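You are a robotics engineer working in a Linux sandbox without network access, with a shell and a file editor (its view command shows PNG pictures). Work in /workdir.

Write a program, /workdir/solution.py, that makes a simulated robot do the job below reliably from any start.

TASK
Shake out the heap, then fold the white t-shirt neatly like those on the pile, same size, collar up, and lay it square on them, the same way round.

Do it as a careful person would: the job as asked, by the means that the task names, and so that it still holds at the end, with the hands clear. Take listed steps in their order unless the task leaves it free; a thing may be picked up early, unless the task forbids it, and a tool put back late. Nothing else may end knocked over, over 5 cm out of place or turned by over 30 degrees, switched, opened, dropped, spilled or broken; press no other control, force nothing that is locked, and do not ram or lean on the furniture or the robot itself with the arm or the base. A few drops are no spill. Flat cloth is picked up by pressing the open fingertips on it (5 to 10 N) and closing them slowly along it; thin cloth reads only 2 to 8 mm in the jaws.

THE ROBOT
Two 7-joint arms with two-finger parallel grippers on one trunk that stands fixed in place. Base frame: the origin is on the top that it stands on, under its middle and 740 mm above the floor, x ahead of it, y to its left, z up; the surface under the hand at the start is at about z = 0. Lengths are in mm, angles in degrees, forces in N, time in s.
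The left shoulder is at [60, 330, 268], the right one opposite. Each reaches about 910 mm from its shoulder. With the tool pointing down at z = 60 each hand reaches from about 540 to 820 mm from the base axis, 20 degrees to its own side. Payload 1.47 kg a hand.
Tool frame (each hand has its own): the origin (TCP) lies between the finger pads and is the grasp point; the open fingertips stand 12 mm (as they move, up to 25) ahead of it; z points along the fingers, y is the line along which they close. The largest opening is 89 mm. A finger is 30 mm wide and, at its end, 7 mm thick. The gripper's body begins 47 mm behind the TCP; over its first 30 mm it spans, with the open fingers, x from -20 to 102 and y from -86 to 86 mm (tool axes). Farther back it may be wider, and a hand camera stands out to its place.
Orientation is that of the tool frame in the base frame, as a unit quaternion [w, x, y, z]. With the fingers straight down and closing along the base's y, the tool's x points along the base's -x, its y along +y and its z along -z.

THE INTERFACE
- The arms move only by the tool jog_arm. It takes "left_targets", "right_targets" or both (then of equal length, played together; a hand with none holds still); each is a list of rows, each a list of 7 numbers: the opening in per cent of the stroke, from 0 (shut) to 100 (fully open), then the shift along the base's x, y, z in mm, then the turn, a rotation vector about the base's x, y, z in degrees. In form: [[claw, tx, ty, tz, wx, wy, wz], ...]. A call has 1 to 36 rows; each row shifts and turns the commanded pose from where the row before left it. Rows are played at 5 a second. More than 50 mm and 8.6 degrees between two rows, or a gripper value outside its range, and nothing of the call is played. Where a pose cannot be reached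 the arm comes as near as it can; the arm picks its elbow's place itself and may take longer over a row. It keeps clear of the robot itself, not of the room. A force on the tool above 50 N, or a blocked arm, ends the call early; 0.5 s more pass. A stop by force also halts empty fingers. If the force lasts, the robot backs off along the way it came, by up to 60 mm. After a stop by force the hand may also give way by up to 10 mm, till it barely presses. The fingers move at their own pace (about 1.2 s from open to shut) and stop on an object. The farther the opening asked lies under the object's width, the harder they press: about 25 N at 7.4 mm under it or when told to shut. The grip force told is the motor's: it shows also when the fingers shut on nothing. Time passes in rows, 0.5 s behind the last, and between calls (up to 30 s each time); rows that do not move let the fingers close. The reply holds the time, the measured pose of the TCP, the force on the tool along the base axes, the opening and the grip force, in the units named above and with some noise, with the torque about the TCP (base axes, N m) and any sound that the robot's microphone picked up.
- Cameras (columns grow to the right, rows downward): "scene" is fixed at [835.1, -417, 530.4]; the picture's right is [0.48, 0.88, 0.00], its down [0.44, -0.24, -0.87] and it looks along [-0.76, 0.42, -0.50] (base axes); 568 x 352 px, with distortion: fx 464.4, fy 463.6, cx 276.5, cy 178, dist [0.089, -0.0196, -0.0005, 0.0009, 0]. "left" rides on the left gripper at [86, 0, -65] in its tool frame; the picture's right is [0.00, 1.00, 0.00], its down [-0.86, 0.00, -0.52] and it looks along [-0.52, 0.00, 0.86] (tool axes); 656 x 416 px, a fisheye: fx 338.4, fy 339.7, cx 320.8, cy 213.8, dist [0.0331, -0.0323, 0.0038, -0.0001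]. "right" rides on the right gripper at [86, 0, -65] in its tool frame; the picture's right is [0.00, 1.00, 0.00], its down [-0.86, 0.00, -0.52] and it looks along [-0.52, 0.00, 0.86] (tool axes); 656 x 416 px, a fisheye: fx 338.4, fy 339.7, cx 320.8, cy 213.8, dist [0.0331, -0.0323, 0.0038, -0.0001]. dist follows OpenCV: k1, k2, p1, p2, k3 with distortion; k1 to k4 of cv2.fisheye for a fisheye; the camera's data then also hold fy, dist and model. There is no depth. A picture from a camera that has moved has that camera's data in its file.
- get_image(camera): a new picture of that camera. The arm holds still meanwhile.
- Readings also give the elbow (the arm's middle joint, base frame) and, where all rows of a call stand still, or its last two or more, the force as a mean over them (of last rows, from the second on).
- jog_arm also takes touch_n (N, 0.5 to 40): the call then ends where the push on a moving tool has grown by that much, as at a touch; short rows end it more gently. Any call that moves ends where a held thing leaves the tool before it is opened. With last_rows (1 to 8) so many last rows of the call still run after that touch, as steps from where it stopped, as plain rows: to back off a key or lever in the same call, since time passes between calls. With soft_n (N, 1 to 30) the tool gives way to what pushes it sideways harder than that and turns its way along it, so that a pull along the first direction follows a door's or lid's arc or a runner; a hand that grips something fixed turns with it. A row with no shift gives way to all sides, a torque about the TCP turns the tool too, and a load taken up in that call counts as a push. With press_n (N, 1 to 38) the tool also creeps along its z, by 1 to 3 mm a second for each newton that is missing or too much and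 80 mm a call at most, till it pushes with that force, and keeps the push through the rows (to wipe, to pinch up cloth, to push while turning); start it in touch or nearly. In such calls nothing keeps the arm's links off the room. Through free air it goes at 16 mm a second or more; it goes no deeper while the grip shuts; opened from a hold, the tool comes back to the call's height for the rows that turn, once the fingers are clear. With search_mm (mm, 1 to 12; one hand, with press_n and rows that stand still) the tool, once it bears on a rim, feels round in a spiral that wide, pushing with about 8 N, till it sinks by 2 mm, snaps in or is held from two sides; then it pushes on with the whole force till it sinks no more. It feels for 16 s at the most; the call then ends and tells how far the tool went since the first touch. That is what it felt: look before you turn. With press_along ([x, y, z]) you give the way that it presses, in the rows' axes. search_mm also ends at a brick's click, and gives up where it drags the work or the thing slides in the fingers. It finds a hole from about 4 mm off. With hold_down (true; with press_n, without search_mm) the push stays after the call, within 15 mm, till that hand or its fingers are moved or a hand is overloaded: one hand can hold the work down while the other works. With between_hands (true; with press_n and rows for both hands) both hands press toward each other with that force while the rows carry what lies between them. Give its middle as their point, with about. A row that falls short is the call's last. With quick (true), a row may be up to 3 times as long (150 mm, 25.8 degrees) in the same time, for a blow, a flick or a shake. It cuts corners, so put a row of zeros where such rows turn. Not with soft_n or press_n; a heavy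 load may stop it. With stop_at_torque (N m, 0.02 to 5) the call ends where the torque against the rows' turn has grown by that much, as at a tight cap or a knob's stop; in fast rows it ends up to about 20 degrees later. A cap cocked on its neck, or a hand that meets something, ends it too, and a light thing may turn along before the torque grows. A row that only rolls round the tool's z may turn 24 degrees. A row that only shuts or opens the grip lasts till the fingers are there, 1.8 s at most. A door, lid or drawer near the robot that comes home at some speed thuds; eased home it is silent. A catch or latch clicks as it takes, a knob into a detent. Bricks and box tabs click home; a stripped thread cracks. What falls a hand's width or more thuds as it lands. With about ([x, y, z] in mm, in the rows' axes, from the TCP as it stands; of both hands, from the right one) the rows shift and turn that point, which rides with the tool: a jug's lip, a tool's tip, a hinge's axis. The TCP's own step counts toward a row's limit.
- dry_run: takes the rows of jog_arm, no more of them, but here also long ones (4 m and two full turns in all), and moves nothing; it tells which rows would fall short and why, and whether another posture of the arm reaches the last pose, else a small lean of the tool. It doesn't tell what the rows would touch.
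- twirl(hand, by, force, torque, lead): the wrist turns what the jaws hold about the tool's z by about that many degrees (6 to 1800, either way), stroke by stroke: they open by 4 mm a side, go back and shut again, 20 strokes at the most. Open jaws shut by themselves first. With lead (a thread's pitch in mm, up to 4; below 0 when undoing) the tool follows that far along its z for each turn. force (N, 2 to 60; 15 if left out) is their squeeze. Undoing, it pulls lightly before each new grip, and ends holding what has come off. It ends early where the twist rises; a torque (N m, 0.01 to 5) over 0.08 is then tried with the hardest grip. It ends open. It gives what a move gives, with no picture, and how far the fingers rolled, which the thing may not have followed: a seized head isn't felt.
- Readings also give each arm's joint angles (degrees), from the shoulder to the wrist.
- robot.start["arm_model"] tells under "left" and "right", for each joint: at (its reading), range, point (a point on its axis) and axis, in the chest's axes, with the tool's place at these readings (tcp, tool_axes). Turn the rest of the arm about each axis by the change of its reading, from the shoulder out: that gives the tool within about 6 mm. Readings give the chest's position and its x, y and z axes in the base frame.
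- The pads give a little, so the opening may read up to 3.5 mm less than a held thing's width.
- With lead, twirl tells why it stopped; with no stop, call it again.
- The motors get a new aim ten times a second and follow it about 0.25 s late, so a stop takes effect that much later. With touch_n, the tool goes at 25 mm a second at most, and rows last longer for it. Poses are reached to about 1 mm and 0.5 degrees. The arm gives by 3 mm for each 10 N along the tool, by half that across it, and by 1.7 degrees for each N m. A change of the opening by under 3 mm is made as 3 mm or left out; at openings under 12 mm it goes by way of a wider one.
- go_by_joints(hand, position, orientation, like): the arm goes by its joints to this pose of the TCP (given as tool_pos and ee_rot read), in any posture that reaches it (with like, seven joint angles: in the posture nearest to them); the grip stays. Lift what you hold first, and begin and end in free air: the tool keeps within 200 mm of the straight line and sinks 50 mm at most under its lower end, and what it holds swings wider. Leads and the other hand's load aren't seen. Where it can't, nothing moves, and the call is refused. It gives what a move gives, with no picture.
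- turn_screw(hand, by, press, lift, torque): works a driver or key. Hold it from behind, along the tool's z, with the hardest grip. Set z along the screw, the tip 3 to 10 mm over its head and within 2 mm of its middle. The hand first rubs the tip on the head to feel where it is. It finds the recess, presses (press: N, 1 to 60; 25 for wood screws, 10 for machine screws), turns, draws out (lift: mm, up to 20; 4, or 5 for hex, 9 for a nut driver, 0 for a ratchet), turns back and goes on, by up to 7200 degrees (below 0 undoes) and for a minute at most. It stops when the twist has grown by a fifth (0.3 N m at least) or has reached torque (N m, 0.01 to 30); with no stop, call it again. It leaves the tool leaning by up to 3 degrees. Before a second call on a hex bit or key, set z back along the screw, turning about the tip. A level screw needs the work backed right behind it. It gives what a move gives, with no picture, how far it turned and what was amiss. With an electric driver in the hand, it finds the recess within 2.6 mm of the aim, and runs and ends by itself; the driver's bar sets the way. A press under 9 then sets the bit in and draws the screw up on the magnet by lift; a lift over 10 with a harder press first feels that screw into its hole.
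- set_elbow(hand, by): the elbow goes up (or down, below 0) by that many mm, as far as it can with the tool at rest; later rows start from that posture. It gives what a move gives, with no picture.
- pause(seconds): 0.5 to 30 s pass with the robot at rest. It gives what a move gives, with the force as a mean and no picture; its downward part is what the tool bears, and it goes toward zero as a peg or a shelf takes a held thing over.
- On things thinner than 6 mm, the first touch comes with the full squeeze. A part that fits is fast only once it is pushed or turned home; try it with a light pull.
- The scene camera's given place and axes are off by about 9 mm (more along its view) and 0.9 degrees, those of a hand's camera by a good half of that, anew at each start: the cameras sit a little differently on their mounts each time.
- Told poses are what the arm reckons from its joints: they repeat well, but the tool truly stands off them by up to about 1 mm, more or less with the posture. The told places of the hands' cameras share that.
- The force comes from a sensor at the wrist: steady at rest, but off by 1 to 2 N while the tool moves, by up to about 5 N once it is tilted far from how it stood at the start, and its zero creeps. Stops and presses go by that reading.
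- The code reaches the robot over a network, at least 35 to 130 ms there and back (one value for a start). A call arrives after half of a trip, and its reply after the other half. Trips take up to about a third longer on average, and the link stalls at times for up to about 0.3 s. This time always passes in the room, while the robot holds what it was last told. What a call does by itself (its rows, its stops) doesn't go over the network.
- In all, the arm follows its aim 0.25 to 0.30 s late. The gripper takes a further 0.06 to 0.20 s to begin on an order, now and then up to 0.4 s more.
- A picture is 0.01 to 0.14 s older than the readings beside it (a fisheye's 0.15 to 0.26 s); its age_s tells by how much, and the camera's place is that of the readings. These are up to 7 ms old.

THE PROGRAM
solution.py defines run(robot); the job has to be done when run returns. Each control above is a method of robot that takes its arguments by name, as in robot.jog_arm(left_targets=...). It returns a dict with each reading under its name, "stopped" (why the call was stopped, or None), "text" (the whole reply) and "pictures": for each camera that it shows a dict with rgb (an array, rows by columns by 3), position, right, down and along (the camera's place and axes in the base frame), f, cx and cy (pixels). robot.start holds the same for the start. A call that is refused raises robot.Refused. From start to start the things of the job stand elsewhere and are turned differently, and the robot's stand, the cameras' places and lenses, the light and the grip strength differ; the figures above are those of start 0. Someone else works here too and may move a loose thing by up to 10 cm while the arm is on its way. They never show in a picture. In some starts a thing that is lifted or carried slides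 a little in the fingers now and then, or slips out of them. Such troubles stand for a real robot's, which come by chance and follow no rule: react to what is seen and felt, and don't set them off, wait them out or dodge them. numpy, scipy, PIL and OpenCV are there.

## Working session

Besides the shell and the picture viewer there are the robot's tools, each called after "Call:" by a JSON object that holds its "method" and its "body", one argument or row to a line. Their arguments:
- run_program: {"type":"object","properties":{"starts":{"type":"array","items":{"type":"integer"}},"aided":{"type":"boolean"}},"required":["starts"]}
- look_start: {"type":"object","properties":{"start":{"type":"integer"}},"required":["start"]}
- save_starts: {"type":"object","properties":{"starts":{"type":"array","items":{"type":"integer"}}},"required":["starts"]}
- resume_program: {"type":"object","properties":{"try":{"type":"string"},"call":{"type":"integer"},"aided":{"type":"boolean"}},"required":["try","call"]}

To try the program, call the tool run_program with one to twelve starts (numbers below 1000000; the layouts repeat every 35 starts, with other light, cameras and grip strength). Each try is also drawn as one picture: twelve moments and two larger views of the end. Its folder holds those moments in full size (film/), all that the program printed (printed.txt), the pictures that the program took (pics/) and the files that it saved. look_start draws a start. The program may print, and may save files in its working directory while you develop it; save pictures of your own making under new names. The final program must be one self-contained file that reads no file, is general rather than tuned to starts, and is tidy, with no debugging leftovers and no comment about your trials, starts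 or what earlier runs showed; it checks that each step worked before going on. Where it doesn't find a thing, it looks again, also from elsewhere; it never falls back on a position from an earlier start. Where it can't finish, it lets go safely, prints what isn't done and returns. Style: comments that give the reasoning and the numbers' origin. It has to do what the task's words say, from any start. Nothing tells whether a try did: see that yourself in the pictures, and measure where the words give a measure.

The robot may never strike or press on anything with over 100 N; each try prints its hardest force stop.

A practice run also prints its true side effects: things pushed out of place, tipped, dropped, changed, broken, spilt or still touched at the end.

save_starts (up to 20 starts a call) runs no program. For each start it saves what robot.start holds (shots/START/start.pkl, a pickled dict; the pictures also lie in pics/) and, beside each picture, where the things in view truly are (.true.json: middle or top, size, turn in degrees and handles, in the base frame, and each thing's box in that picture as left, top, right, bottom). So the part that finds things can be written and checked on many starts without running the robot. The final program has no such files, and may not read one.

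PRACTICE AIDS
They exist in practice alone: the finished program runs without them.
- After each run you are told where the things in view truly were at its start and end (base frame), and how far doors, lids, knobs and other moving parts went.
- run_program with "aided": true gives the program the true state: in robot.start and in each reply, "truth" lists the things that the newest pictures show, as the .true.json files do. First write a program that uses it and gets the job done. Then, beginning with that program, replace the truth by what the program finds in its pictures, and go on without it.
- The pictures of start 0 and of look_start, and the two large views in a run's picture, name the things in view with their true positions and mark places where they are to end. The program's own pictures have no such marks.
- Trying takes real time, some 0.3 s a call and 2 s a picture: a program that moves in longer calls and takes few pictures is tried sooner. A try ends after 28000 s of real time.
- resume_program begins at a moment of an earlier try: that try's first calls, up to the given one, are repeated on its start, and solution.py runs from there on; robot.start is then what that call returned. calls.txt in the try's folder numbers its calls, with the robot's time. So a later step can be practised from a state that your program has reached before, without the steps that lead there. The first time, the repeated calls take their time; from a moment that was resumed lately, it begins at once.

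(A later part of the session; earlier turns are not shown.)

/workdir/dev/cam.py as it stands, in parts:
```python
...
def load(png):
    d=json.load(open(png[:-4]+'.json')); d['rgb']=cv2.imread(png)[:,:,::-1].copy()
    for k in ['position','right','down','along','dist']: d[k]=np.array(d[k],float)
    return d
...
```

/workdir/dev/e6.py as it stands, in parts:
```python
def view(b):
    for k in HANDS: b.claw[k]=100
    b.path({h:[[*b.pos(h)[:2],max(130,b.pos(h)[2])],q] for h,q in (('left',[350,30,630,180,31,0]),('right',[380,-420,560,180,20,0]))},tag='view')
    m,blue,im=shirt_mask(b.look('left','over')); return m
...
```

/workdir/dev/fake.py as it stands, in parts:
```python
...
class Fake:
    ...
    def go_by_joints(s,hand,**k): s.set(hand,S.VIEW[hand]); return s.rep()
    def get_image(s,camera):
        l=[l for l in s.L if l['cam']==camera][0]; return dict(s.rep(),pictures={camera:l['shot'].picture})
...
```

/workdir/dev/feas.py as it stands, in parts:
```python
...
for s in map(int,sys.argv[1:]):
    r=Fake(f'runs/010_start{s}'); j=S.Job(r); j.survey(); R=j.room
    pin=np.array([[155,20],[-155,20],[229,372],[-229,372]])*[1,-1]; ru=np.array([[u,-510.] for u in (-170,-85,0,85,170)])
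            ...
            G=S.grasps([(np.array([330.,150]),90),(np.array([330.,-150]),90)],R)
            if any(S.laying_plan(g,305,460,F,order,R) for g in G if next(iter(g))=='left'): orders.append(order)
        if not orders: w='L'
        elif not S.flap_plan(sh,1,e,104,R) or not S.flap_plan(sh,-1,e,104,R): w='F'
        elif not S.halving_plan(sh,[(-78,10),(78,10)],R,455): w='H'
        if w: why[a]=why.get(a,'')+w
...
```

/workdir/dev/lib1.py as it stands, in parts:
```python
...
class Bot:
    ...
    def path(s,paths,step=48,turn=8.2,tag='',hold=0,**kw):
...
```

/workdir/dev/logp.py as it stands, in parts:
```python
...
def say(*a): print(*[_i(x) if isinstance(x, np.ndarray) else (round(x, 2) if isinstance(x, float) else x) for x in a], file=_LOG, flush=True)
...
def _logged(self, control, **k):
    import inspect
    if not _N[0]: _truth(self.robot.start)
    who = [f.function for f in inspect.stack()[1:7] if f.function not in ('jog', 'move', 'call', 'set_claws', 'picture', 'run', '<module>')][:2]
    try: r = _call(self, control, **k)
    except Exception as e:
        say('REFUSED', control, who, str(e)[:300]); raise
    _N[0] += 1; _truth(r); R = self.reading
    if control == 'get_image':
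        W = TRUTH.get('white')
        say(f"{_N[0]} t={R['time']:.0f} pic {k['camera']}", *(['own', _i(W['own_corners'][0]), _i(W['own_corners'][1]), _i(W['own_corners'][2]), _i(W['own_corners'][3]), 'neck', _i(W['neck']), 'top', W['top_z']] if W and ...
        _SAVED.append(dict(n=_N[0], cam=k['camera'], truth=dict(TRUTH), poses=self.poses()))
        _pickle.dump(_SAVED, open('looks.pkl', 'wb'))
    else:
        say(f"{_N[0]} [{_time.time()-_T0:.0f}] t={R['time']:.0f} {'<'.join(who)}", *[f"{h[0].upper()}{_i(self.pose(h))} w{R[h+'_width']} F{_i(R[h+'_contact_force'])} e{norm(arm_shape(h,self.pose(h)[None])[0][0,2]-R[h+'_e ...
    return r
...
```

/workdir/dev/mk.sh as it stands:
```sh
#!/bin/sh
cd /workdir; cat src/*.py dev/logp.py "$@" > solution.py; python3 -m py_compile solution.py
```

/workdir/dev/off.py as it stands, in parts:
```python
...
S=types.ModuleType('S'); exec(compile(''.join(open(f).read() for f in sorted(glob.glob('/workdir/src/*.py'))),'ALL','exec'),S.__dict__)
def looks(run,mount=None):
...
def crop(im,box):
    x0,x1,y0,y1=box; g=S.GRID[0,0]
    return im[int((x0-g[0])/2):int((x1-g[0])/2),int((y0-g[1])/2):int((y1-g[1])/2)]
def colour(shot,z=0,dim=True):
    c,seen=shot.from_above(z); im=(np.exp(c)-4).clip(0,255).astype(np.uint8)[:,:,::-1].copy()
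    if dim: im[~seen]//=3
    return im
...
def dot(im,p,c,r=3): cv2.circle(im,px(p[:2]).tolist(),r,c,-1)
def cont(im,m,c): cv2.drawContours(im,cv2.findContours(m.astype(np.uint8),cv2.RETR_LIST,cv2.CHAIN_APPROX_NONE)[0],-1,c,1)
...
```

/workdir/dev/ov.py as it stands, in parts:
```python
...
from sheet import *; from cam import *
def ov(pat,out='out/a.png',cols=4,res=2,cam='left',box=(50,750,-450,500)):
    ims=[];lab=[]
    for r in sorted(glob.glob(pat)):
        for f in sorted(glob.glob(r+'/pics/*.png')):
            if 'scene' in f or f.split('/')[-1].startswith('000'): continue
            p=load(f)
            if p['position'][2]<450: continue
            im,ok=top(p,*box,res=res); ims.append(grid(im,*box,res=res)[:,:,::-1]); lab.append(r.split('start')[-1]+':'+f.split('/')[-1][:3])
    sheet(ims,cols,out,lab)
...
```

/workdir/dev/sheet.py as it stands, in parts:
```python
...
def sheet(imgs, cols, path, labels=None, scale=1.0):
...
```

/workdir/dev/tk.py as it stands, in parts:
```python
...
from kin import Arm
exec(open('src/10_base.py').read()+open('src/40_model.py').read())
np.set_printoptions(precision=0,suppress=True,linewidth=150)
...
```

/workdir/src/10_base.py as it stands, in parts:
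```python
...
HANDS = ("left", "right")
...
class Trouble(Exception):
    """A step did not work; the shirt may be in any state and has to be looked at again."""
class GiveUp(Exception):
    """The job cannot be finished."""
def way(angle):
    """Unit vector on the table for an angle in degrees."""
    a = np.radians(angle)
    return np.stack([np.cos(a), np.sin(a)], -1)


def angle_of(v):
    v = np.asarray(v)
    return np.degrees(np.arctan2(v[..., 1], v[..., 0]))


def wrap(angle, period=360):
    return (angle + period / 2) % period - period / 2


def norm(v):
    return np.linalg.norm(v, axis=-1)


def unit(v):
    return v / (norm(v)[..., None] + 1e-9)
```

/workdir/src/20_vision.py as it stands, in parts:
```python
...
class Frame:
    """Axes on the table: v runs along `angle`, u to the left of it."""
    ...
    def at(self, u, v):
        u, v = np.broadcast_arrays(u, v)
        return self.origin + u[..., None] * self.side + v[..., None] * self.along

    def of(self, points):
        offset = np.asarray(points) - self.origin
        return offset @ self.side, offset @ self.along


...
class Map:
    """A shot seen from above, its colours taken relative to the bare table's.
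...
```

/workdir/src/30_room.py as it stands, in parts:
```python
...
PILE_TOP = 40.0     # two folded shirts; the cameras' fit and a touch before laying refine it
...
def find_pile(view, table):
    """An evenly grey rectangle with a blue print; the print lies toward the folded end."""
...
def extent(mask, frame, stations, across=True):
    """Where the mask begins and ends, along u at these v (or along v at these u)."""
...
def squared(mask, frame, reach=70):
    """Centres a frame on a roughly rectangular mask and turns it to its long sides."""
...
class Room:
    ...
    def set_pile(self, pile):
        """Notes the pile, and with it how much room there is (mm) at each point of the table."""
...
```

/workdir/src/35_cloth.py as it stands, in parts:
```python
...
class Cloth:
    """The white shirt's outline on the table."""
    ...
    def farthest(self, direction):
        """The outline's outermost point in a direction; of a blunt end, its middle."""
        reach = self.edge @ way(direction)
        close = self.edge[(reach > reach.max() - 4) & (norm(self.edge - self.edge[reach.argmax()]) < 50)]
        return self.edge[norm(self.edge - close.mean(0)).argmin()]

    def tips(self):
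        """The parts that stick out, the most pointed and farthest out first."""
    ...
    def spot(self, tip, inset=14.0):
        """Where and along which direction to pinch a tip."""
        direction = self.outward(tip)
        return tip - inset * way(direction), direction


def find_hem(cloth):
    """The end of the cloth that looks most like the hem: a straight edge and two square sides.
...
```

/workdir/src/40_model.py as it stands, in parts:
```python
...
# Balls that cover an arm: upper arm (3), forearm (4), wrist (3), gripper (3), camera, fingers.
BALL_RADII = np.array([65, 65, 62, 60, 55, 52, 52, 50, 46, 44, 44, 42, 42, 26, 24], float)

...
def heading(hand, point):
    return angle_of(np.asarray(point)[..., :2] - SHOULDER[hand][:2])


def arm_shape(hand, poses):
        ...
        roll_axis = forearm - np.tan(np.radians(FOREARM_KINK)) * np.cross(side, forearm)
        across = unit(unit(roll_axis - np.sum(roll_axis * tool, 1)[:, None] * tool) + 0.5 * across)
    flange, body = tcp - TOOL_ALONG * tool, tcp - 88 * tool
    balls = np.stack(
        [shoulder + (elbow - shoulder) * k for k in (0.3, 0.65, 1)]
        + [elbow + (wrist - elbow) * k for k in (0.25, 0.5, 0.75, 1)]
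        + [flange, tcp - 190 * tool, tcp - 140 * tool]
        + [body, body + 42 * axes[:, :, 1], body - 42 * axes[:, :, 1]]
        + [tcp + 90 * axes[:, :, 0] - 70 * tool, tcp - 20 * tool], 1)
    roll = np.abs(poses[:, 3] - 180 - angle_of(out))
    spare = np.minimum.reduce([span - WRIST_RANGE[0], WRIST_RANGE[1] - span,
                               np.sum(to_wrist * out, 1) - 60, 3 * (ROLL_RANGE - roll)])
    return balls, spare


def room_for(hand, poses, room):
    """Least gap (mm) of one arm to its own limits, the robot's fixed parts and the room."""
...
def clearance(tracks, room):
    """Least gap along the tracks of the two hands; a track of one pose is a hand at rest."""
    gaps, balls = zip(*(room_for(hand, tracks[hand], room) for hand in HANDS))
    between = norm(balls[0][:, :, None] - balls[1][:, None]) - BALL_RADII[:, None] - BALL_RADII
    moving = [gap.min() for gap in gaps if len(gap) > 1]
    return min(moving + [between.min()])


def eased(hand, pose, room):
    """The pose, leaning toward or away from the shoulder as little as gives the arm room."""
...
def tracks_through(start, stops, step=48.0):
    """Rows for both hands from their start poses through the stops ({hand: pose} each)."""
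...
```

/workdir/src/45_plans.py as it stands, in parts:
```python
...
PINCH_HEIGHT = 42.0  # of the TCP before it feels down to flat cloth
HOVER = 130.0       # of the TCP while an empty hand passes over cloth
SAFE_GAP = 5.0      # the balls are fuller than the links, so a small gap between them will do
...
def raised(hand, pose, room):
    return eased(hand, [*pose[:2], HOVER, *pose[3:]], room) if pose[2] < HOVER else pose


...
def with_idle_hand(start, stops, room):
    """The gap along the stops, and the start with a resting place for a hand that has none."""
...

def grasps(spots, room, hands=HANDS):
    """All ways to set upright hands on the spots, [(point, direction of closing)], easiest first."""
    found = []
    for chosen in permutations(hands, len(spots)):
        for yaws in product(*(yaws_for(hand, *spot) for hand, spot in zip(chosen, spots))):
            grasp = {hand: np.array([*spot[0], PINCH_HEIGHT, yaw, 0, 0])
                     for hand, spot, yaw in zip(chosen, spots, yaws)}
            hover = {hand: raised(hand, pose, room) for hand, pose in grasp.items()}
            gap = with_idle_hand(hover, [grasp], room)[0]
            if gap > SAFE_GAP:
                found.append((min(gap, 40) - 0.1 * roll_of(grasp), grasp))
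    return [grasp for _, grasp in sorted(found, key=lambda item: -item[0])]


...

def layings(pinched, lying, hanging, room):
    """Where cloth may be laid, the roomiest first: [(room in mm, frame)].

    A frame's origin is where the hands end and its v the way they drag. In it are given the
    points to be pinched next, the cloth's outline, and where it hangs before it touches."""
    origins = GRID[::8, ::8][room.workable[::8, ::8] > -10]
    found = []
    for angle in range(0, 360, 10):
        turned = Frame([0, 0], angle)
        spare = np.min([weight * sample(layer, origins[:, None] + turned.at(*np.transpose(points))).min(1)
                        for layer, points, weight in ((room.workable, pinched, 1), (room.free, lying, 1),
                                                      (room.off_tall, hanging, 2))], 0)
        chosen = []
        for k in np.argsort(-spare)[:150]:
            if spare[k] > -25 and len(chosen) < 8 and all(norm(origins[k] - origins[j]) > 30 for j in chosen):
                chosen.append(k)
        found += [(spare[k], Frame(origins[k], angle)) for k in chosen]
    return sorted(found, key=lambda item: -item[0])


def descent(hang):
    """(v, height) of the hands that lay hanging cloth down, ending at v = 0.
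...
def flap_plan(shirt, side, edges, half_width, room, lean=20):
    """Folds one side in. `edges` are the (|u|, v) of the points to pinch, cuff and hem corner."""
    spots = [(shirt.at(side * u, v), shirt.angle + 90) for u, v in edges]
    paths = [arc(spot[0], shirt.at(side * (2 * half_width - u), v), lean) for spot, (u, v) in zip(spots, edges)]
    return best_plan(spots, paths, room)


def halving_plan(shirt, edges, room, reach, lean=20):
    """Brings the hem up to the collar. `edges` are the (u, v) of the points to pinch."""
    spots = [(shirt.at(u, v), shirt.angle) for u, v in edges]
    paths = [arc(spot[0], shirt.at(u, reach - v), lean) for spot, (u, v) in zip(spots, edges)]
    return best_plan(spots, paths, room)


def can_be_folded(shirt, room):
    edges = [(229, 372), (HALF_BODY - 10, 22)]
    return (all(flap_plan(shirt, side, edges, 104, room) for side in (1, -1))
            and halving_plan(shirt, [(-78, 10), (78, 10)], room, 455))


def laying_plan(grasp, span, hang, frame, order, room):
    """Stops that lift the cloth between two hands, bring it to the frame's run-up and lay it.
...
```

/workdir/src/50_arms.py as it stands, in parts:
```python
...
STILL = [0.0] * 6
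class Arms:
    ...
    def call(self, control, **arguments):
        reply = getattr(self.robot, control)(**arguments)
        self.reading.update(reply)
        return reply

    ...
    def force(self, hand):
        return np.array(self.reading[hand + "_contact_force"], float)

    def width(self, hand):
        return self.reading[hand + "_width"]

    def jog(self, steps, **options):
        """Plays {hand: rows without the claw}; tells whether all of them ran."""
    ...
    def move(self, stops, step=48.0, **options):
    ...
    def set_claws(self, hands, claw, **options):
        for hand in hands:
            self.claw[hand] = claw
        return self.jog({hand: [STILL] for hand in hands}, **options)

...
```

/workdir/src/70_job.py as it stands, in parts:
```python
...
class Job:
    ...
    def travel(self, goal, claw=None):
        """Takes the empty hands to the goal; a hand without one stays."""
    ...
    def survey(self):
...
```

```bash
cd /workdir && python3 - <<'E'
s=open('src/40_model.py').read()
s=s.replace("44, 44, 42, 42, 26, 24]","44, 42, 38, 38, 24, 22]").replace("tcp + 90 * axes[:, :, 0] - 70 * tool","tcp + 82 * axes[:, :, 0] - 70 * tool")
open('src/40_model.py','w').write(s)
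s=open('src/45_plans.py').read()
a=s.index('def grasps'); b=s.index('def layings')
s=s[:a]+'''def grasps(spots, room, hands=HANDS, tilts=(0,)):
    """All ways to set hands on the spots, [(point, direction of closing)], the easiest first.

    A hand may tilt about its line of closing, since both fingertips then still touch."""
    found = []
    for chosen in permutations(hands, len(spots)):
        choices = []
        for hand, (point, closing) in zip(chosen, spots):
            poses = np.reshape([[*point, PINCH_HEIGHT, yaw, *(tilt * way(closing + 90))]
                                for yaw in yaws_for(hand, point, closing) for tilt in tilts], (-1, 6))
            choices.append(poses[room_for(hand, poses, room)[0] > SAFE_GAP])
        for poses in product(*choices):
            grasp = dict(zip(chosen, poses))
            hover = {hand: raised(hand, pose, room) for hand, pose in grasp.items()}
            gap = with_idle_hand(hover, [grasp], room)[0]
            if gap > SAFE_GAP:
                found.append((min(gap, 25) - awkwardness(grasp), grasp))
    return [grasp for _, grasp in sorted(found, key=lambda item: -item[0])]


def awkwardness(grasp):
    return sum(norm(pose[4:]) + 0.05 * abs(pose[3] - 180 - heading(hand, pose)) for hand, pose in grasp.items())


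def stops_for(grasp, paths, room):
    """Stops from one path per grasping hand; a path's yaws and leans add to those of its grasp."""
    return [{hand: eased(hand, np.add(pose, [0, 0, 0, *grasp[hand][3:]]), room)
             for hand, pose in zip(grasp, poses)} for poses in zip(*paths)]


def best_plan(spots, paths, room, hands=HANDS):
    """The easiest grasp of the spots from which the paths run clear: (start poses, stops) or None."""
    for tilts in ((0,), (0, -18, 18)):
        for grasp in grasps(spots, room, hands, tilts)[:12]:
            stops = stops_for(grasp, paths, room)
            gap, start = with_idle_hand(grasp, stops, room)
            if gap > SAFE_GAP:
                return start, stops
    return None


'''+s[b:]
s=s.replace("[(-78, 10), (78, 10)]","[(-86, 10), (86, 10)]")
s+='''

def dragging_plan(grasp, tip_direction, hang, frame, room):
    """Start poses and stops that lift the cloth with one hand and draw it out along the frame."""
    (hand, pose), = grasp.items()
    down = descent(hang)
    ready = frame.at(0, down[0][0])
    # The pinched tip should point the way it is drawn; the wrist's range decides which way round.
    yaw = pose[3] + frame.angle - tip_direction
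    middle = heading(hand, (ready + frame.origin) / 2) + 180
    turn = middle + np.clip(wrap(yaw - middle), -100, 100) - pose[3]
    stages = [(pose[:2], 0, 200), ((pose[:2] + ready) / 2, 0.5, 0.8 * down[0][1]), (ready, 1, down[0][1])]
    stages += [(frame.at(0, v), 1, z) for v, z in down]
    stops = stops_for(grasp, [[[*point, z, share * turn, 0, 0] for point, share, z in stages]], room)
    gap, start = with_idle_hand(grasp, stops, room)
    return (start, stops) if gap > SAFE_GAP else None
'''
open('src/45_plans.py','w').write(s)
E
sed -i 's/\[(-78,10),(78,10)\]/[(-86,10),(86,10)]/' dev/feas.py
cat >> src/70_job.py <<'E'

    def look(self):
        """Where the shirt and the pile are now."""
        self.travel(self.view_poses, {hand: 100 for hand in HANDS})
        shot = self.shot(self.eye)
        pile = find_pile(Map(shot, PILE_TOP, self.room.table), self.room.table)
        if pile:
            self.room.set_pile(pile)
        return Cloth(Map(shot, 6, self.room.table), self.room)

    def pinch(self, start, opening=50):
        """Sets the hands that start low on the cloth and gathers it between their fingers."""
        hands = [hand for hand in HANDS if start[hand][2] < HOVER]
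        self.travel(start, {hand: opening for hand in hands})
        self.arms.jog({hand: [STILL] * 7 for hand in hands}, press_n=7)
        self.arms.set_claws(hands, 0, press_n=7)
        self.check_hold(hands)
        return hands

    def check_hold(self, hands):
        if min(self.arms.width(hand) for hand in hands) < 1.0:      # cloth reads 2 mm or more
            raise Trouble("a hand holds nothing")

    def carry(self, stops, **options):
        if not self.arms.move(stops, **options):
            raise Trouble("an arm was stopped while it held the shirt")
        self.check_hold(list(stops[-1]))

    def let_go(self, hands, away):
        """Opens a little and leaves upward and in the direction `away`, off the cloth's edge."""
        self.arms.set_claws(hands, 35)
        poses = self.arms.poses()
        stops = [{hand: eased(hand, poses[hand] + [*(k * way(away)), rise, 0, 0, 0], self.room) for hand in hands}
                 for k, rise in ((12, 10), (20, 60))]
        self.arms.move(stops)

    def shake(self, hands, direction):
        """Quick strokes to and fro, which make folds and sleeves fall out."""
        stroke = np.array([*(70 * way(direction)), 0, 0, 0, 0])
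        rows = [stroke, STILL, -stroke, STILL] * 2
        if not self.arms.jog({hand: rows for hand in hands}, quick=True):
            raise Trouble("the shirt slipped while it was shaken")

    def draw_out(self, cloth, tips, hang):
        """Lifts the shirt by one tip, shakes it and draws it out; what hung lowest then trails."""
        lying = [(u, v) for u in (-90, 90) for v in (-120, -250, -400)]
        frames = layings([(0, 0), (0, -hang + 60), (0, -hang + 10)], lying, [(-60, -hang - 50), (60, -hang - 50)], self.room)
        for tip in tips:
            point, direction = cloth.spot(tip)
            options = grasps([(point, direction)], self.room) or grasps([(point, direction + 90)], self.room)
            for (_, frame), grasp in product(frames[:80], options):
                plan = dragging_plan(grasp, direction, hang, frame, self.room)
                if plan:
                    say('draw', tip, 'to', frame.origin, frame.angle)
                    hands = self.pinch(plan[0])
                    self.carry(plan[1][:3])
                    self.shake(hands, frame.angle)
                    self.carry(plan[1][3:])
                    self.let_go(hands, frame.angle)
                    return frame
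        raise GiveUp("no part of the shirt can be reached")

    def stretch(self, hands, longest):
        """Parts the hands until the cloth between them is taut (it gives about 0.1 N a mm)."""
        line = self.arms.pose(hands[0])[:2] - self.arms.pose(hands[1])[:2]
        span, line = norm(line), unit(line)
        while span < longest:
            pull = (self.arms.force(hands[1]) - self.arms.force(hands[0]))[:2] @ line / 2
            say('   span', span, 'pull', float(pull))
            if pull > 1.8:
                break
            step = 16 if pull < 0.8 else 8
            poses = self.arms.poses()
            self.carry([{hand: eased(hand, poses[hand] + [*(side * step * line), 0, 0, 0, 0], self.room)
                         for hand, side in zip(hands, (1, -1))}])
            span += 2 * step
        return span
E
python3 dev/feas.py 0 4 10 | cut -c1-400 & python3 dev/feas.py 22 6 5| cut -c1-400; wait
```

```text
0 18.6 {10: (47, '+'), 20: (52, '+'), 50: (14, '+'), 60: (28, '+'), 70: (45, '+'), 80: (72, '-'), 90: (63, '-'), 100: (49, '-'), 110: (48, '-'), 120: (38, '-'), 130: (25, '-'), 140: (26, '-'), 150: (40, '-'), 160: (62, '-'), 170: (82, '-'), 180: (71, '-'), 190: (84, '-'), 200: (68, '-'), 210: (44, '-'), 220: (25, '-'), 230: (23, '-'), 240: (22, '-'), 250: (50, '-'), 260: (51, '-'), 270: (67, '-'),
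4 27.1 {70: (6, '-'), 80: (19, '-'), 90: (15, '-'), 100: (-14, '-'), 160: (10, '-'), 170: (7, '-'), 190: (7, '-'), 200: (-8, '-'), 260: (-14, '-'), 270: (15, '-'), 280: (17, '-'), 290: (6, '-')} {0: 'LLLLLLLL', 10: 'LLHLLLLL', 20: 'LLLLLLLL', 30: 'LLLLLLLL', 40: 'LLLLLLL', 50: 'LLLLLLL', 60: 'LLLLLLLL', 110: 'LLLLLLLL', 120: 'LLLLLLLL', 130: 'LLLLLL', 140: 'LLLLLL', 150: 'FLFLLLLL', 180: 'HHHHHLHL
10 29.4 {10: (1, '+'), 20: (-10, '+'), 80: (38, '-'), 90: (37, '-'), 100: (22, '-'), 110: (2, '-'), 150: (-10, '-'), 170: (18, '-'), 180: (16, '-'), 190: (59, '-'), 200: (42, '-'), 210: (19, '-'), 220: (10, '-'), 260: (13, '-'), 270: (39, '-'), 280: (43, '-'), 290: (12, '+'), 340: (8, '+'), 350: (22, '+')} {0: 'LLHFFFFF', 30: 'LLLLLLLL', 40: 'LLLLLLLL', 50: 'LLLLLLLL', 60: 'LLLLLLLL', 70: 'LLLLLLL
22 26.4 {170: (-22, '-'), 190: (5, '-'), 200: (-12, '-'), 270: (13, '-'), 280: (-13, '-'), 290: (-9, '-')} {0: 'LLLLLLLL', 10: 'LLLLLLLL', 20: 'LLLLLLLL', 30: 'LLLLL', 40: 'LLLL', 50: 'LLL', 60: 'LLLL', 70: 'LLLLLLLL', 80: 'LLLLFLLF', 90: 'LLLLFLFL', 100: 'LLLLLLLL', 110: 'LLLLLLL', 120: 'LLL', 130: 'LL', 140: 'LL', 150: 'LL', 160: 'LLLLL', 180: 'HHLLFHHH', 210: 'LLFLLLL', 220: 'LLLL', 230: 'LLLL'
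6 26.6 {} {0: 'LFLFLLL', 10: 'LLLLLLLL', 20: 'LLLLLLLL', 30: 'LLLLLLLL', 40: 'LLFLLLLL', 50: 'LLF', 80: 'LFFLLL', 90: 'LLLLLLFL', 100: 'LLLLLLLL', 110: 'LLLLLLLL', 120: 'LLL', 130: 'LL', 140: 'LLL', 150: 'LLLL', 160: 'LLLLLLLL', 170: 'LLLLLLL', 180: 'LLLLFFF', 190: 'FFLLLLLF', 200: 'LLLLLLLL', 210: 'LLLLLLLL', 220: 'L', 230: 'LLLLLFL', 240: 'LLLLLFLL', 250: 'LFLLLFLL', 260: 'LLLLFLLL', 270: 'LLHLL
5 29.6 {70: (6, '-'), 80: (22, '-'), 90: (15, '-'), 170: (29, '-'), 190: (13, '-'), 200: (12, '-'), 210: (-14, '-'), 260: (-6, '-'), 270: (-9, '-'), 280: (26, '-'), 290: (6, '-')} {0: 'LLLLLFLL', 10: 'LLLHLLLL', 20: 'LLLLLLH', 30: 'LLLLLLLL', 40: 'LLLLLLLL', 50: 'LLLLLL', 60: 'LLLLLLLL', 100: 'LLLLFLLL', 110: 'LLLLLLLL', 120: 'LLLLLLLL', 130: 'LLLLLL', 140: 'LLLLLL', 150: 'LFFLLLLL', 160: 'HHLLHLL
```

```bash
cd /workdir && python3 - <<'E'
s=open('src/45_plans.py').read()
s=s.replace('''    stops = stops_for(grasp, paths, room)
    return stops if clearance(tracks_through(grasp, stops), room) > SAFE_GAP else None
''','''    stops = stops_for(grasp, paths, room)
    return clearance(tracks_through(grasp, stops), room), stops
''')
open('src/45_plans.py','w').write(s)
s=open('dev/feas.py').read()
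s=s.replace("S.laying_plan(g,305,460,F,order,R) for","S.laying_plan(g,305,460,F,order,R)[0]>5 for")
open('dev/feas.py','w').write(s)
E
cat >> src/70_job.py <<'E'

    def spread(self, spots, span, hang, frames, orders=(1, -1), accept=lambda frame: True):
        """Lifts the shirt by two spots, stretches and shakes it, and lays it in the first frame
        that the arms can serve. Gives that frame, the order of the spots in it and their span."""
        options = grasps(spots, self.room) or grasps(spots, self.room, tilts=(0, -18, 18))
        for _, frame in frames:
            for grasp, order in product(options[:6], orders):
                gap, stops = laying_plan(grasp, span, hang, frame, order, self.room)
                if gap > SAFE_GAP:
                    break
            else:
                continue
            if accept(frame):
                break
        else:
            return None
        say('spread', spots[0][0], spots[1][0], 'to', frame.origin, frame.angle, order, 'room', float(_), 'gap', float(gap))
        self.pinch(grasp)
        hands = list(grasp)
        self.carry(stops[:3])
        span = self.stretch(hands, span)
        self.shake(hands, frame.angle)
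        self.carry(laying_plan(grasp, span - 6, hang, frame, order, self.room)[1][3:])
        self.let_go(hands, frame.angle)
        return frame, order, span
E
python3 - <<'E'
import pickle,glob
d={}
for s in range(37):
    st=pickle.load(open(f'/workdir/shots/{s}/start.pkl','rb')); p=st['pictures']['left']; d[round(p['f']+p['cx']*1000,2)]=s
open('/workdir/dev/ids.py','w').write(f"IDS={d}\ndef start_id(robot):\n    p=robot.start['pictures'].get('left') if robot.start.get('time',0)<0.1 else None\n    return IDS.get(round(p['f']+p['cx']*1000,2),-1) if p else -1\n"); print(len(d))
E
cat > dev/e12.py <<'E'
def hem_spots(cloth,F,half,mode):
    out=[]
    for side in (1,-1):
        tip=cloth.edge[np.argmax(np.where(norm(cloth.edge-F.at(side*half,0))<70,cloth.edge@(side*F.side-F.along),-1e9))]
        u,v=F.of(tip)
        ue=extent(cloth.mask,F,[v+25])[(side+1)//2][0]; ve=extent(cloth.mask,F,[u-side*25],across=False)[0][0]
        if mode=='ridge': out.append((F.at(ue-side*14,ve+16),F.angle+90))
        elif mode=='cross8': out.append((F.at(ue-side*17,ve+8),F.angle))
        elif mode=='cross2': out.append((F.at(ue-side*17,ve+2),F.angle))
    return out
def turn_over(j,plan,opening=50):
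    start,stops=plan
    hands=j.pinch(start,opening); j.carry(stops,step=35)
    j.let_go(hands,angle_of(stops[-1][hands[0]][:2]-start[hands[0]][:2]))
def unfold(j,V):
    cloth=j.look(); F=j.draw_out(cloth,cloth.tips(),540); cloth=j.look()
    for k in range(2):
        a,b=cloth.farthest(F.angle),cloth.farthest(F.angle+180); say('strip',float(norm(a-b)))
        if norm(a-b)>V.get('long',480): break
        F=j.draw_out(cloth,[b,a],560); cloth=j.look()
    a,b=cloth.farthest(F.angle),cloth.farthest(F.angle+180); spots=[cloth.spot(a),cloth.spot(b)]
    for k in range(3):
        span=float(np.clip(norm(spots[0][0]-spots[1][0])+50,380,560)) if k else 550
        fr=layings([(span/2-15,0),(-span/2+15,0),(150,-350),(-150,-350)],[(u,v) for u in (-160,0,160) for v in (-100,-250,-370)],[(u,-420) for u in (-160,-80,0,80,160)],j.room)
        res=j.spread(spots,span,370,fr)
        if res is None: say('no spread'); return None
        F,order,span=res; cloth=j.look(); hems=find_hem(cloth); say('span',span,'area',cloth.area,[(round(h[0].angle),round(h[1]),round(h[2],2)) for h in hems])
        if hems[0][2]>0.68 and span<500: break
        deep=cloth.farthest(F.angle+180); ends=[cloth.farthest(F.angle+a) for a in (70,-70)]
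        spots=[cloth.spot(deep),cloth.spot(max(ends,key=lambda e:norm(e-deep)))]
    return cloth
def final_lay(j,cloth,V):
    H,half,sc=find_hem(cloth)[0]; spots=hem_spots(cloth,H,half,V['hem'])
    pin=np.array([[155,20],[-155,20],[229,372],[-229,372]])*[1,-1]
    fr=layings(pin,np.vstack([SHIRT,[[0,460]]])*[1,-1],[(u,-510) for u in (-170,-85,0,85,170)],j.room)
    if j.spread(spots,320,460,fr,accept=lambda F:can_be_folded(Frame(F.origin,F.angle+180),j.room)) is None: say('no final'); return None
    return j.look()
def folds(j,cloth,V):
    H,half,sc=find_hem(cloth)[0]; say('hem',H.origin,H.angle,half,sc)
    for side in (1,-1):
        u,v=H.of(cloth.edge); tip=cloth.edge[np.argmax(np.where(v>260,side*u+0.1*v,-1e9))]; tu,tv=H.of(tip)
        vs=np.clip(tv-12,320,400); ue=abs(extent(cloth.mask,H,[vs])[(side+1)//2][0]); uh=abs(extent(cloth.mask,H,[28])[(side+1)//2][0])
        vh=extent(cloth.mask,H,[side*(uh-25)],across=False)[0][0]+20
        e=[(ue-V['inset']-4,vs),(uh-V['inset'],vh)]; say('flap',side,np.array(e))
        plan=flap_plan(H,side,e,V.get('hw',104),j.room,V['lean'])
        if not plan: say('no flap plan'); return None
        turn_over(j,plan); cloth=j.look()
    F,w,l=squared(cloth.mask,Frame(H.at(0,230),H.angle),150); say('strip',F.origin,F.angle,w,l)
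    if V['flip']: B=Frame(F.at(0,-l/2),F.angle); reach=l-8
    else: B=Frame(F.at(0,l/2),F.angle+180); reach=l+8
    e=[(u,extent(cloth.mask,B,[u],across=False)[0][0]+V['inset']) for u in (-w/2+20,w/2-20)]
    plan=halving_plan(B,e,j.room,reach,V['lean'])
    if not plan: say('no half plan'); return None
    turn_over(j,plan); cloth=j.look()
    F,w,l=squared(cloth.mask,Frame(B.at(0,0.75*l),B.angle)); say('packet',F.origin,F.angle,w,l)
    return cloth,Frame(F.at(0,-l/2),F.angle),w,l
def transfer(j,cloth,K,w,l,V):
    P=j.room.pile; ins=V['tin']; L=Frame(P.frame.at(0,-l/2+ins),P.frame.angle+180); hand=j.eye
    closing=K.angle+(90 if V['tmode']=='ridge' else 0)
    for grasp in grasps([(K.at(0,ins),closing)],j.room,[hand],(0,-18,18)):
        pose=grasp[hand]; pose[2]+=12; mid=heading(hand,L.origin)+180
        turn=mid+wrap(pose[3]+L.angle-K.angle-(0 if V['flip'] else 180)-mid)-pose[3]
        down=[(v,z+PILE_TOP+5) for v,z in descent(l-10)]
        st=[(K.at(0,0.25*l),0,150),(K.at(0,0.7*l),0,l+60),(K.at(0,0.7*l),0,down[0][1]),(L.at(0,down[0][0]),1,down[0][1])]+[(L.at(0,v),1,z) for v,z in down[1:]]
        stops=stops_for(grasp,[[[*p,z,s*turn,0,0] for p,s,z in st]],j.room); gap,start=with_idle_hand(grasp,stops,j.room)
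        if gap>0: break
    else: say('no transfer'); return
    j.pinch(start,V['topen']); j.carry(stops[:4],step=35); j.arms.call('get_image',camera='scene'); j.carry(stops[4:],step=30); j.let_go([hand],L.angle)
    j.travel(j.view_poses,{h:100 for h in HANDS}); j.shot(hand)
VARS=[dict(hem='ridge',inset=10,lean=20,flip=1,tmode='cross',tin=15,topen=70),
      dict(hem='cross8',inset=4,lean=20,flip=0,tmode='cross',tin=15,topen=70),
      dict(hem='cross2',inset=10,lean=0,flip=1,tmode='ridge',tin=18,topen=60),
      dict(hem='ridge',inset=4,lean=35,flip=0,tmode='cross',tin=25,topen=90)]
def run(robot):
    sid=start_id(robot); V=VARS[{0:0,11:1,33:2,35:3,10:0,19:1,1:2,2:3,4:0,22:1,7:2,6:3}.get(sid,0)]; say('start',sid,V)
    j=Job(robot)
    try:
        j.survey()
        g=TRUTH['grey']; F=Frame(g['centre'][:2],g['yaw']+90); P=j.room.pile
        say('pile',np.array(F.of(P.frame.origin)),wrap(P.frame.angle-F.angle),P.width,P.length,'ink',np.array(F.of(P.ink)),'walls',[(round(float(angle_of(o))),round(float(d))) for o,d in j.room.walls])
        cloth=unfold(j,V)
        cloth=cloth and final_lay(j,cloth,V)
        res=cloth and folds(j,cloth,V)
        if res: transfer(j,*res,V)
    except (Trouble,GiveUp) as e:
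        say('STOP',repr(e)); print('STOP',repr(e))
    except Exception:
        import traceback; say(traceback.format_exc()); print('CRASH')
E
dev/mk.sh dev/ids.py dev/e12.py
cat > dev/t1.py <<'E'
import sys,time; sys.path.insert(0,'dev')
from fake import *
S.say=lambda *a:print(*a)
exec(open('dev/e12.py').read(),S.__dict__)
ims=[]
for s in (0,1,5,6):
    r=Fake(f'runs/010_start{s}'); j=S.Job(r); j.survey(); t=time.time()
    c=j.look() if 0 else S.Cloth(S.Map(r.L[S.HANDS.index(j.eye)]['shot'],6,j.room.table),j.room)
    im=colour(c.view.shot); cont(im,c.mask,(0,255,0))
    for k,p in enumerate(c.tips()[:3]): dot(im,p,(0,0,255),4-k)
    dot(im,r.L[0]['truth']['white']['own_corners'][2],(255,0,0),2)
    ims.append(crop(im,(0,600,-350,350))); F=j.draw_out(c,c.tips(),540); print(time.time()-t)
    span=550;fr=S.layings([(span/2-15,0),(-span/2+15,0),(150,-350),(-150,-350)],[(u,v) for u in (-160,0,160) for v in (-100,-250,-370)],[(u,-420) for u in (-160,-80,0,80,160)],j.room)
    print(j.spread([(F.at(0,0),F.angle),(F.at(0,-480),F.angle)],span,370,fr),time.time()-t)
sheet(ims,4,'out/a.png')
E
python3 dev/t1.py | grep -v '   span'
```

```text
1
calib 5 4 [-0.0, -0.0, -0.0, -0.0, 0.0, 0.0, 0.0] 0.0005259816115293914
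draw [342. -88.] to [504. 252.] 70.0
0.3120439052581787
spread [504. 252.] [ 339.8303312  -199.05245798] to [568.  12.] 0.0 1 room 95.62523712724936 gap 9.666085331935818
(<S.Frame object at 0x7fbc18d1bee0>, 1, np.float64(576.0)) 0.47087717056274414
calib 4 4 [0.0, 0.0, -0.0, 0.0, -0.0, -0.0, -0.0] 0.00023243563990194005
draw [ 404. -172.] to [ 216. -116.] 240.0
0.30002355575561523
spread [ 216. -116.] [456.         299.69219382] to [184. 156.] 170.0 1 room 52.99918657922784 gap 25.54861244396048
(<S.Frame object at 0x7fbc0624e660>, 1, np.float64(576.0)) 0.4894289970397949
calib 3 4 [0.0, 0.0, 0.0, 0.0, 0.0, 0.0, 0.0] 0.0
draw [ 334. -274.] to [328. 236.] 100.0
0.3121187686920166
spread [328. 236.] [ 411.35112528 -236.70772145] to [ 168. -212.] 180.0 -1 room 38.0 gap 19.792916770360108
(<S.Frame object at 0x7fbc0622a190>, -1, np.float64(576.0)) 0.6051852703094482
calib 4 4 [-0.0, 0.0, -0.0, 0.0, -0.0, 0.0, -0.0] 0.0015921676214669667
draw [234. 142.] to [ 264. -260.] 240.0
0.25750184059143066
spread [ 264. -260.] [504.         155.69219382] to [280. 284.] 130.0 1 room 12.306404006009139 gap 5.052527740858153
(<S.Frame object at 0x7fbc06258b40>, 1, np.float64(576.0)) 1.0274219512939453
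```

View /workdir/out/a.png

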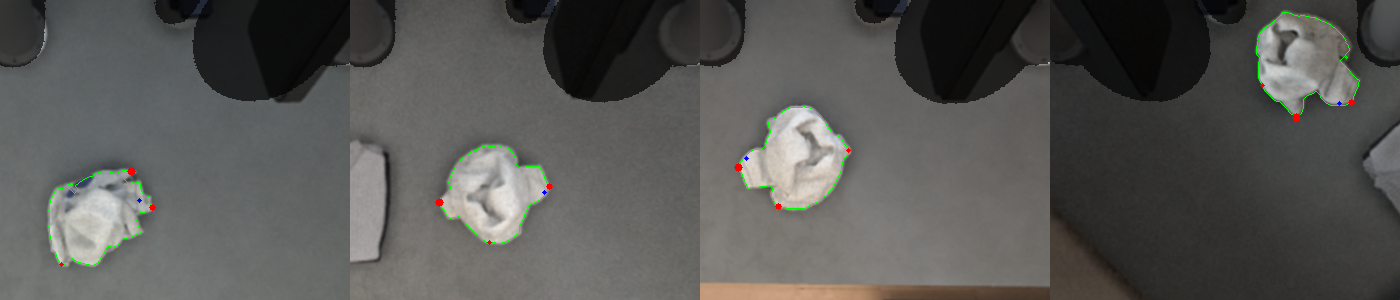

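```bash
cd /workdir && python3 - <<'E'
import pickle,glob
d={}
for s in range(37):
    st=pickle.load(open(f'/workdir/shots/{s}/start.pkl','rb')); p=st['pictures']['scene']; d[round(float(p['f']+p['position'][0]*7+p['position'][1]),1)]=s
open('/workdir/dev/ids.py','w').write(f"IDS={d}\ndef start_id(robot):\n    p=robot.start['pictures'].get('scene')\n    return IDS.get(round(float(p['f']+p['position'][0]*7+p['position'][1]),1),-1) if p else -1\n"); print(len(d))
E
dev/mk.sh dev/ids.py dev/e12.py
```

```text
37
```

Call:
{"method": "run_program", "body": {
  "starts": [0,11,33,35,10,19,1,2,4,22,7,6],
  "aided": true
}}

```text
start 0: the program ran to its end; ended at 220 s after 81 calls; force stops 0; side effects: none; picture: runs/011_start0/film.png
truly, at the start (base frame, mm): white t-shirt middle [418.0, -172.0, 37.0], its own corners (two of the hem, then the upper outer ends) [[498.0, -176.0, 1.0], [418.0, -195.0, 1.0], [400.0, -71.0, 1.0], [476.0, -243.0, 3.0]], the middle of its top edge [334.0, -112.0, 2.0], 16% lying open; folded grey t-shirt middle [448.0, -506.0, 31.0], turned 97.0 degrees; folded black t-shirt middle [446.0, -502.0, 10.0], turned 94.0 degrees
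truly, at the end (base frame, mm): white t-shirt middle [394.0, -492.0, 53.0], its own corners (two of the hem, then the upper outer ends) [[314.0, -395.0, 2.0], [305.0, -502.0, 2.0], [299.0, -505.0, 6.0], [361.0, -568.0, 51.0]], the middle of its top edge [461.0, -572.0, 57.0], 25% lying open

start 11: the program ran to its end; ended at 222 s after 85 calls; force stops 0; side effects: none; picture: runs/011_start11/film.png
truly, at the start (base frame, mm): white t-shirt middle [386.0, -70.0, 36.0], its own corners (two of the hem, then the upper outer ends) [[399.0, -139.0, 2.0], [369.0, -94.0, 2.0], [384.0, 38.0, 1.0], [463.0, -97.0, 11.0]], the middle of its top edge [393.0, -32.0, 40.0], 16% lying open; folded grey t-shirt middle [406.0, -427.0, 31.0], turned 95.0 degrees; folded black t-shirt middle [404.0, -422.0, 10.0], turned 92.0 degrees
truly, at the end (base frame, mm): white t-shirt middle [358.0, 2.0, 8.0], its own corners (two of the hem, then the upper outer ends) [[111.0, -16.0, 17.0], [124.0, -94.0, 13.0], [437.0, 2.0, 14.0], [485.0, 91.0, 18.0]], the middle of its top edge [574.0, 38.0, 2.0], 54% lying open

start 33: the program ran to its end; ended at 246 s after 90 calls; force stops 0; side effects: none; picture: runs/011_start33/film.png
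truly, at the start (base frame, mm): white t-shirt middle [418.0, -172.0, 37.0], its own corners (two of the hem, then the upper outer ends) [[498.0, -176.0, 1.0], [418.0, -195.0, 1.0], [400.0, -71.0, 1.0], [476.0, -243.0, 3.0]], the middle of its top edge [334.0, -112.0, 2.0], 16% lying open; folded grey t-shirt middle [477.0, -551.0, 31.0], turned 103.0 degrees; folded black t-shirt middle [475.0, -550.0, 10.0], turned 100.0 degrees
truly, at the end (base frame, mm): white t-shirt middle [464.0, -551.0, 60.0], its own corners (two of the hem, then the upper outer ends) [[403.0, -619.0, 50.0], [429.0, -543.0, 43.0], [326.0, -488.0, 22.0], [371.0, -664.0, 48.0]], the middle of its top edge [394.0, -559.0, 43.0], 22% lying open

start 35: the program ran to its end; ended at 191 s after 70 calls; force stops 0; side effects: none; picture: runs/011_start35/film.png
truly, at the start (base frame, mm): white t-shirt middle [418.0, -172.0, 37.0], its own corners (two of the hem, then the upper outer ends) [[498.0, -176.0, 1.0], [418.0, -195.0, 1.0], [400.0, -71.0, 1.0], [476.0, -243.0, 3.0]], the middle of its top edge [334.0, -112.0, 2.0], 16% lying open; folded grey t-shirt middle [448.0, -506.0, 31.0], turned 97.0 degrees; folded black t-shirt middle [446.0, -502.0, 10.0], turned 94.0 degrees
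truly, at the end (base frame, mm): white t-shirt middle [259.0, -16.0, 17.0], its own corners (two of the hem, then the upper outer ends) [[104.0, -15.0, 2.0], [328.0, 1.0, 14.0], [126.0, 47.0, 15.0], [177.0, -107.0, 18.0]], the middle of its top edge [273.0, -160.0, 18.0], 29% lying open

start 10: the program ran to its end; ended at 135 s after 54 calls; force stops 0; side effects: none; picture: runs/011_start10/film.png
truly, at the start (base frame, mm): white t-shirt middle [386.0, -20.0, 36.0], its own corners (two of the hem, then the upper outer ends) [[399.0, -89.0, 2.0], [369.0, -44.0, 2.0], [384.0, 88.0, 1.0], [463.0, -47.0, 11.0]], the middle of its top edge [393.0, 18.0, 40.0], 16% lying open; folded grey t-shirt middle [403.0, -413.0, 31.0], turned 116.0 degrees; folded black t-shirt middle [400.0, -406.0, 10.0], turned 113.0 degrees
truly, at the end (base frame, mm): white t-shirt middle [315.0, 43.0, 7.0], its own corners (two of the hem, then the upper outer ends) [[173.0, 214.0, 14.0], [353.0, 213.0, 20.0], [350.0, -54.0, 16.0], [190.0, -67.0, 2.0]], the middle of its top edge [338.0, -176.0, 2.0], 62% lying open

start 19: the program ran to its end; ended at 41 s after 18 calls; force stops 0; side effects: shirt is still touched; picture: runs/011_start19/film.png
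truly, at the start (base frame, mm): white t-shirt middle [415.0, -50.0, 37.0], its own corners (two of the hem, then the upper outer ends) [[401.0, 19.0, 2.0], [431.0, -26.0, 2.0], [416.0, -158.0, 1.0], [337.0, -23.0, 11.0]], the middle of its top edge [407.0, -89.0, 40.0], 16% lying open; folded grey t-shirt middle [454.0, -498.0, 31.0], turned 86.0 degrees; folded black t-shirt middle [457.0, -486.0, 10.0], turned 83.0 degrees
truly, at the end (base frame, mm): white t-shirt middle [412.0, -44.0, 29.0], its own corners (two of the hem, then the upper outer ends) [[402.0, 19.0, 1.0], [431.0, -27.0, 2.0], [417.0, -160.0, 1.0], [336.0, -23.0, 8.0]], the middle of its top edge [397.0, -89.0, 39.0], 17% lying open
STOP Trouble('a hand holds nothing')

start 1: the program ran to its end; ended at 220 s after 84 calls; force stops 0; side effects: none; picture: runs/011_start1/film.png
truly, at the start (base frame, mm): white t-shirt middle [386.0, -70.0, 36.0], its own corners (two of the hem, then the upper outer ends) [[399.0, -139.0, 2.0], [369.0, -94.0, 2.0], [384.0, 38.0, 1.0], [463.0, -97.0, 11.0]], the middle of its top edge [393.0, -32.0, 40.0], 16% lying open; folded grey t-shirt middle [398.0, -379.0, 31.0], turned 90.0 degrees; folded black t-shirt middle [401.0, -370.0, 10.0], turned 87.0 degrees
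truly, at the end (base frame, mm): white t-shirt middle [365.0, 0.0, 7.0], its own corners (two of the hem, then the upper outer ends) [[117.0, -23.0, 20.0], [122.0, -90.0, 16.0], [490.0, -22.0, 29.0], [456.0, 71.0, 13.0]], the middle of its top edge [583.0, 32.0, 2.0], 51% lying open

start 2: the program ran to its end; ended at 144 s after 58 calls; force stops 0; side effects: none; picture: runs/011_start2/film.png
truly, at the start (base frame, mm): white t-shirt middle [386.0, -70.0, 36.0], its own corners (two of the hem, then the upper outer ends) [[399.0, -139.0, 2.0], [369.0, -94.0, 2.0], [384.0, 38.0, 1.0], [463.0, -97.0, 11.0]], the middle of its top edge [393.0, -32.0, 40.0], 16% lying open; folded grey t-shirt middle [388.0, -466.0, 31.0], turned 97.0 degrees; folded black t-shirt middle [386.0, -462.0, 10.0], turned 94.0 degrees
truly, at the end (base frame, mm): white t-shirt middle [392.0, -12.0, 6.0], its own corners (two of the hem, then the upper outer ends) [[195.0, 200.0, 10.0], [146.0, -108.0, 2.0], [469.0, -287.0, 12.0], [554.0, 215.0, 9.0]], the middle of its top edge [487.0, -45.0, 2.0], 78% lying open
STOP Trouble('an arm was stopped on its way')

start 4: the program ran to its end; ended at 199 s after 68 calls; force stops 0; side effects: none; picture: runs/011_start4/film.png
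truly, at the start (base frame, mm): white t-shirt middle [336.0, -170.0, 36.0], its own corners (two of the hem, then the upper outer ends) [[349.0, -239.0, 2.0], [319.0, -194.0, 2.0], [334.0, -62.0, 1.0], [413.0, -197.0, 11.0]], the middle of its top edge [343.0, -132.0, 40.0], 16% lying open; folded grey t-shirt middle [367.0, -596.0, 31.0], turned 96.0 degrees; folded black t-shirt middle [364.0, -592.0, 10.0], turned 93.0 degrees
truly, at the end (base frame, mm): white t-shirt middle [342.0, -22.0, 6.0], its own corners (two of the hem, then the upper outer ends) [[543.0, -168.0, 16.0], [218.0, -211.0, 15.0], [168.0, 84.0, 14.0], [506.0, 129.0, 1.0]], the middle of its top edge [302.0, 190.0, 3.0], 77% lying open
STOP Trouble('an arm was stopped on its way')

start 22: the program ran to its end; ended at 153 s after 62 calls; force stops 0; side effects: shirt is still touched; picture: runs/011_start22/film.png
truly, at the start (base frame, mm): white t-shirt middle [318.0, -22.0, 37.0], its own corners (two of the hem, then the upper outer ends) [[398.0, -26.0, 1.0], [318.0, -45.0, 1.0], [300.0, 79.0, 1.0], [376.0, -93.0, 3.0]], the middle of its top edge [234.0, 38.0, 2.0], 16% lying open; folded grey t-shirt middle [341.0, -323.0, 31.0], turned 93.0 degrees; folded black t-shirt middle [341.0, -317.0, 10.0], turned 91.0 degrees
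truly, at the end (base frame, mm): white t-shirt middle [223.0, 245.0, 7.0], its own corners (two of the hem, then the upper outer ends) [[143.0, -46.0, 12.0], [332.0, 212.0, 7.0], [159.0, 473.0, 32.0], [439.0, 142.0, 9.0]], the middle of its top edge [316.0, 400.0, 4.0], 57% lying open

start 7: the program ran to its end; ended at 174 s after 68 calls; force stops 0; side effects: none; picture: runs/011_start7/film.png
truly, at the start (base frame, mm): white t-shirt middle [368.0, -22.0, 37.0], its own corners (two of the hem, then the upper outer ends) [[448.0, -26.0, 1.0], [368.0, -45.0, 1.0], [350.0, 79.0, 1.0], [426.0, -93.0, 3.0]], the middle of its top edge [284.0, 38.0, 2.0], 16% lying open; folded grey t-shirt middle [382.0, -460.0, 31.0], turned 90.0 degrees; folded black t-shirt middle [384.0, -451.0, 10.0], turned 87.0 degrees
truly, at the end (base frame, mm): white t-shirt middle [327.0, 6.0, 6.0], its own corners (two of the hem, then the upper outer ends) [[346.0, 168.0, 2.0], [148.0, 211.0, 5.0], [90.0, -147.0, 11.0], [613.0, -61.0, 10.0]], the middle of its top edge [363.0, -197.0, 2.0], 83% lying open
STOP Trouble('an arm was stopped on its way')

start 6: the program ran to its end; ended at 153 s after 56 calls; force stops 1, the hardest at 50 N; side effects: shirt pile is still touched; shirt is still touched; picture: runs/011_start6/film.png
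truly, at the start (base frame, mm): white t-shirt middle [131.0, 151.0, 36.0], its own corners (two of the hem, then the upper outer ends) [[92.0, 93.0, 2.0], [103.0, 146.0, 2.0], [206.0, 229.0, 1.0], [167.0, 78.0, 11.0]], the middle of its top edge [164.0, 173.0, 40.0], 16% lying open; folded grey t-shirt middle [330.0, 410.0, 31.0], turned -139.0 degrees; folded black t-shirt middle [319.0, 404.0, 10.0], turned -142.0 degrees
truly, at the end (base frame, mm): white t-shirt middle [266.0, 162.0, 19.0], its own corners (two of the hem, then the upper outer ends) [[461.0, -3.0, 2.0], [472.0, 324.0, 7.0], [196.0, 422.0, 54.0], [201.0, -79.0, 48.0]], the middle of its top edge [263.0, 162.0, 6.0], 61% lying open; folded grey t-shirt middle [314.0, 409.0, 31.0], turned -137.0 degrees; folded black t-shirt middle [314.0, 404.0, 10.0], turned -141.0 degrees
truly, parts that move: light switch rocker turns from -7 (shut) to 7 (open) degrees: 7 at the start, 7 to 7 on the way, 7 at the end; room door lever turns from 0 (shut) to 40 (open) degrees: -0 at the start, -0 to -0 on the way, -0 at the end
STOP Trouble('an arm was stopped while it held the shirt')
```

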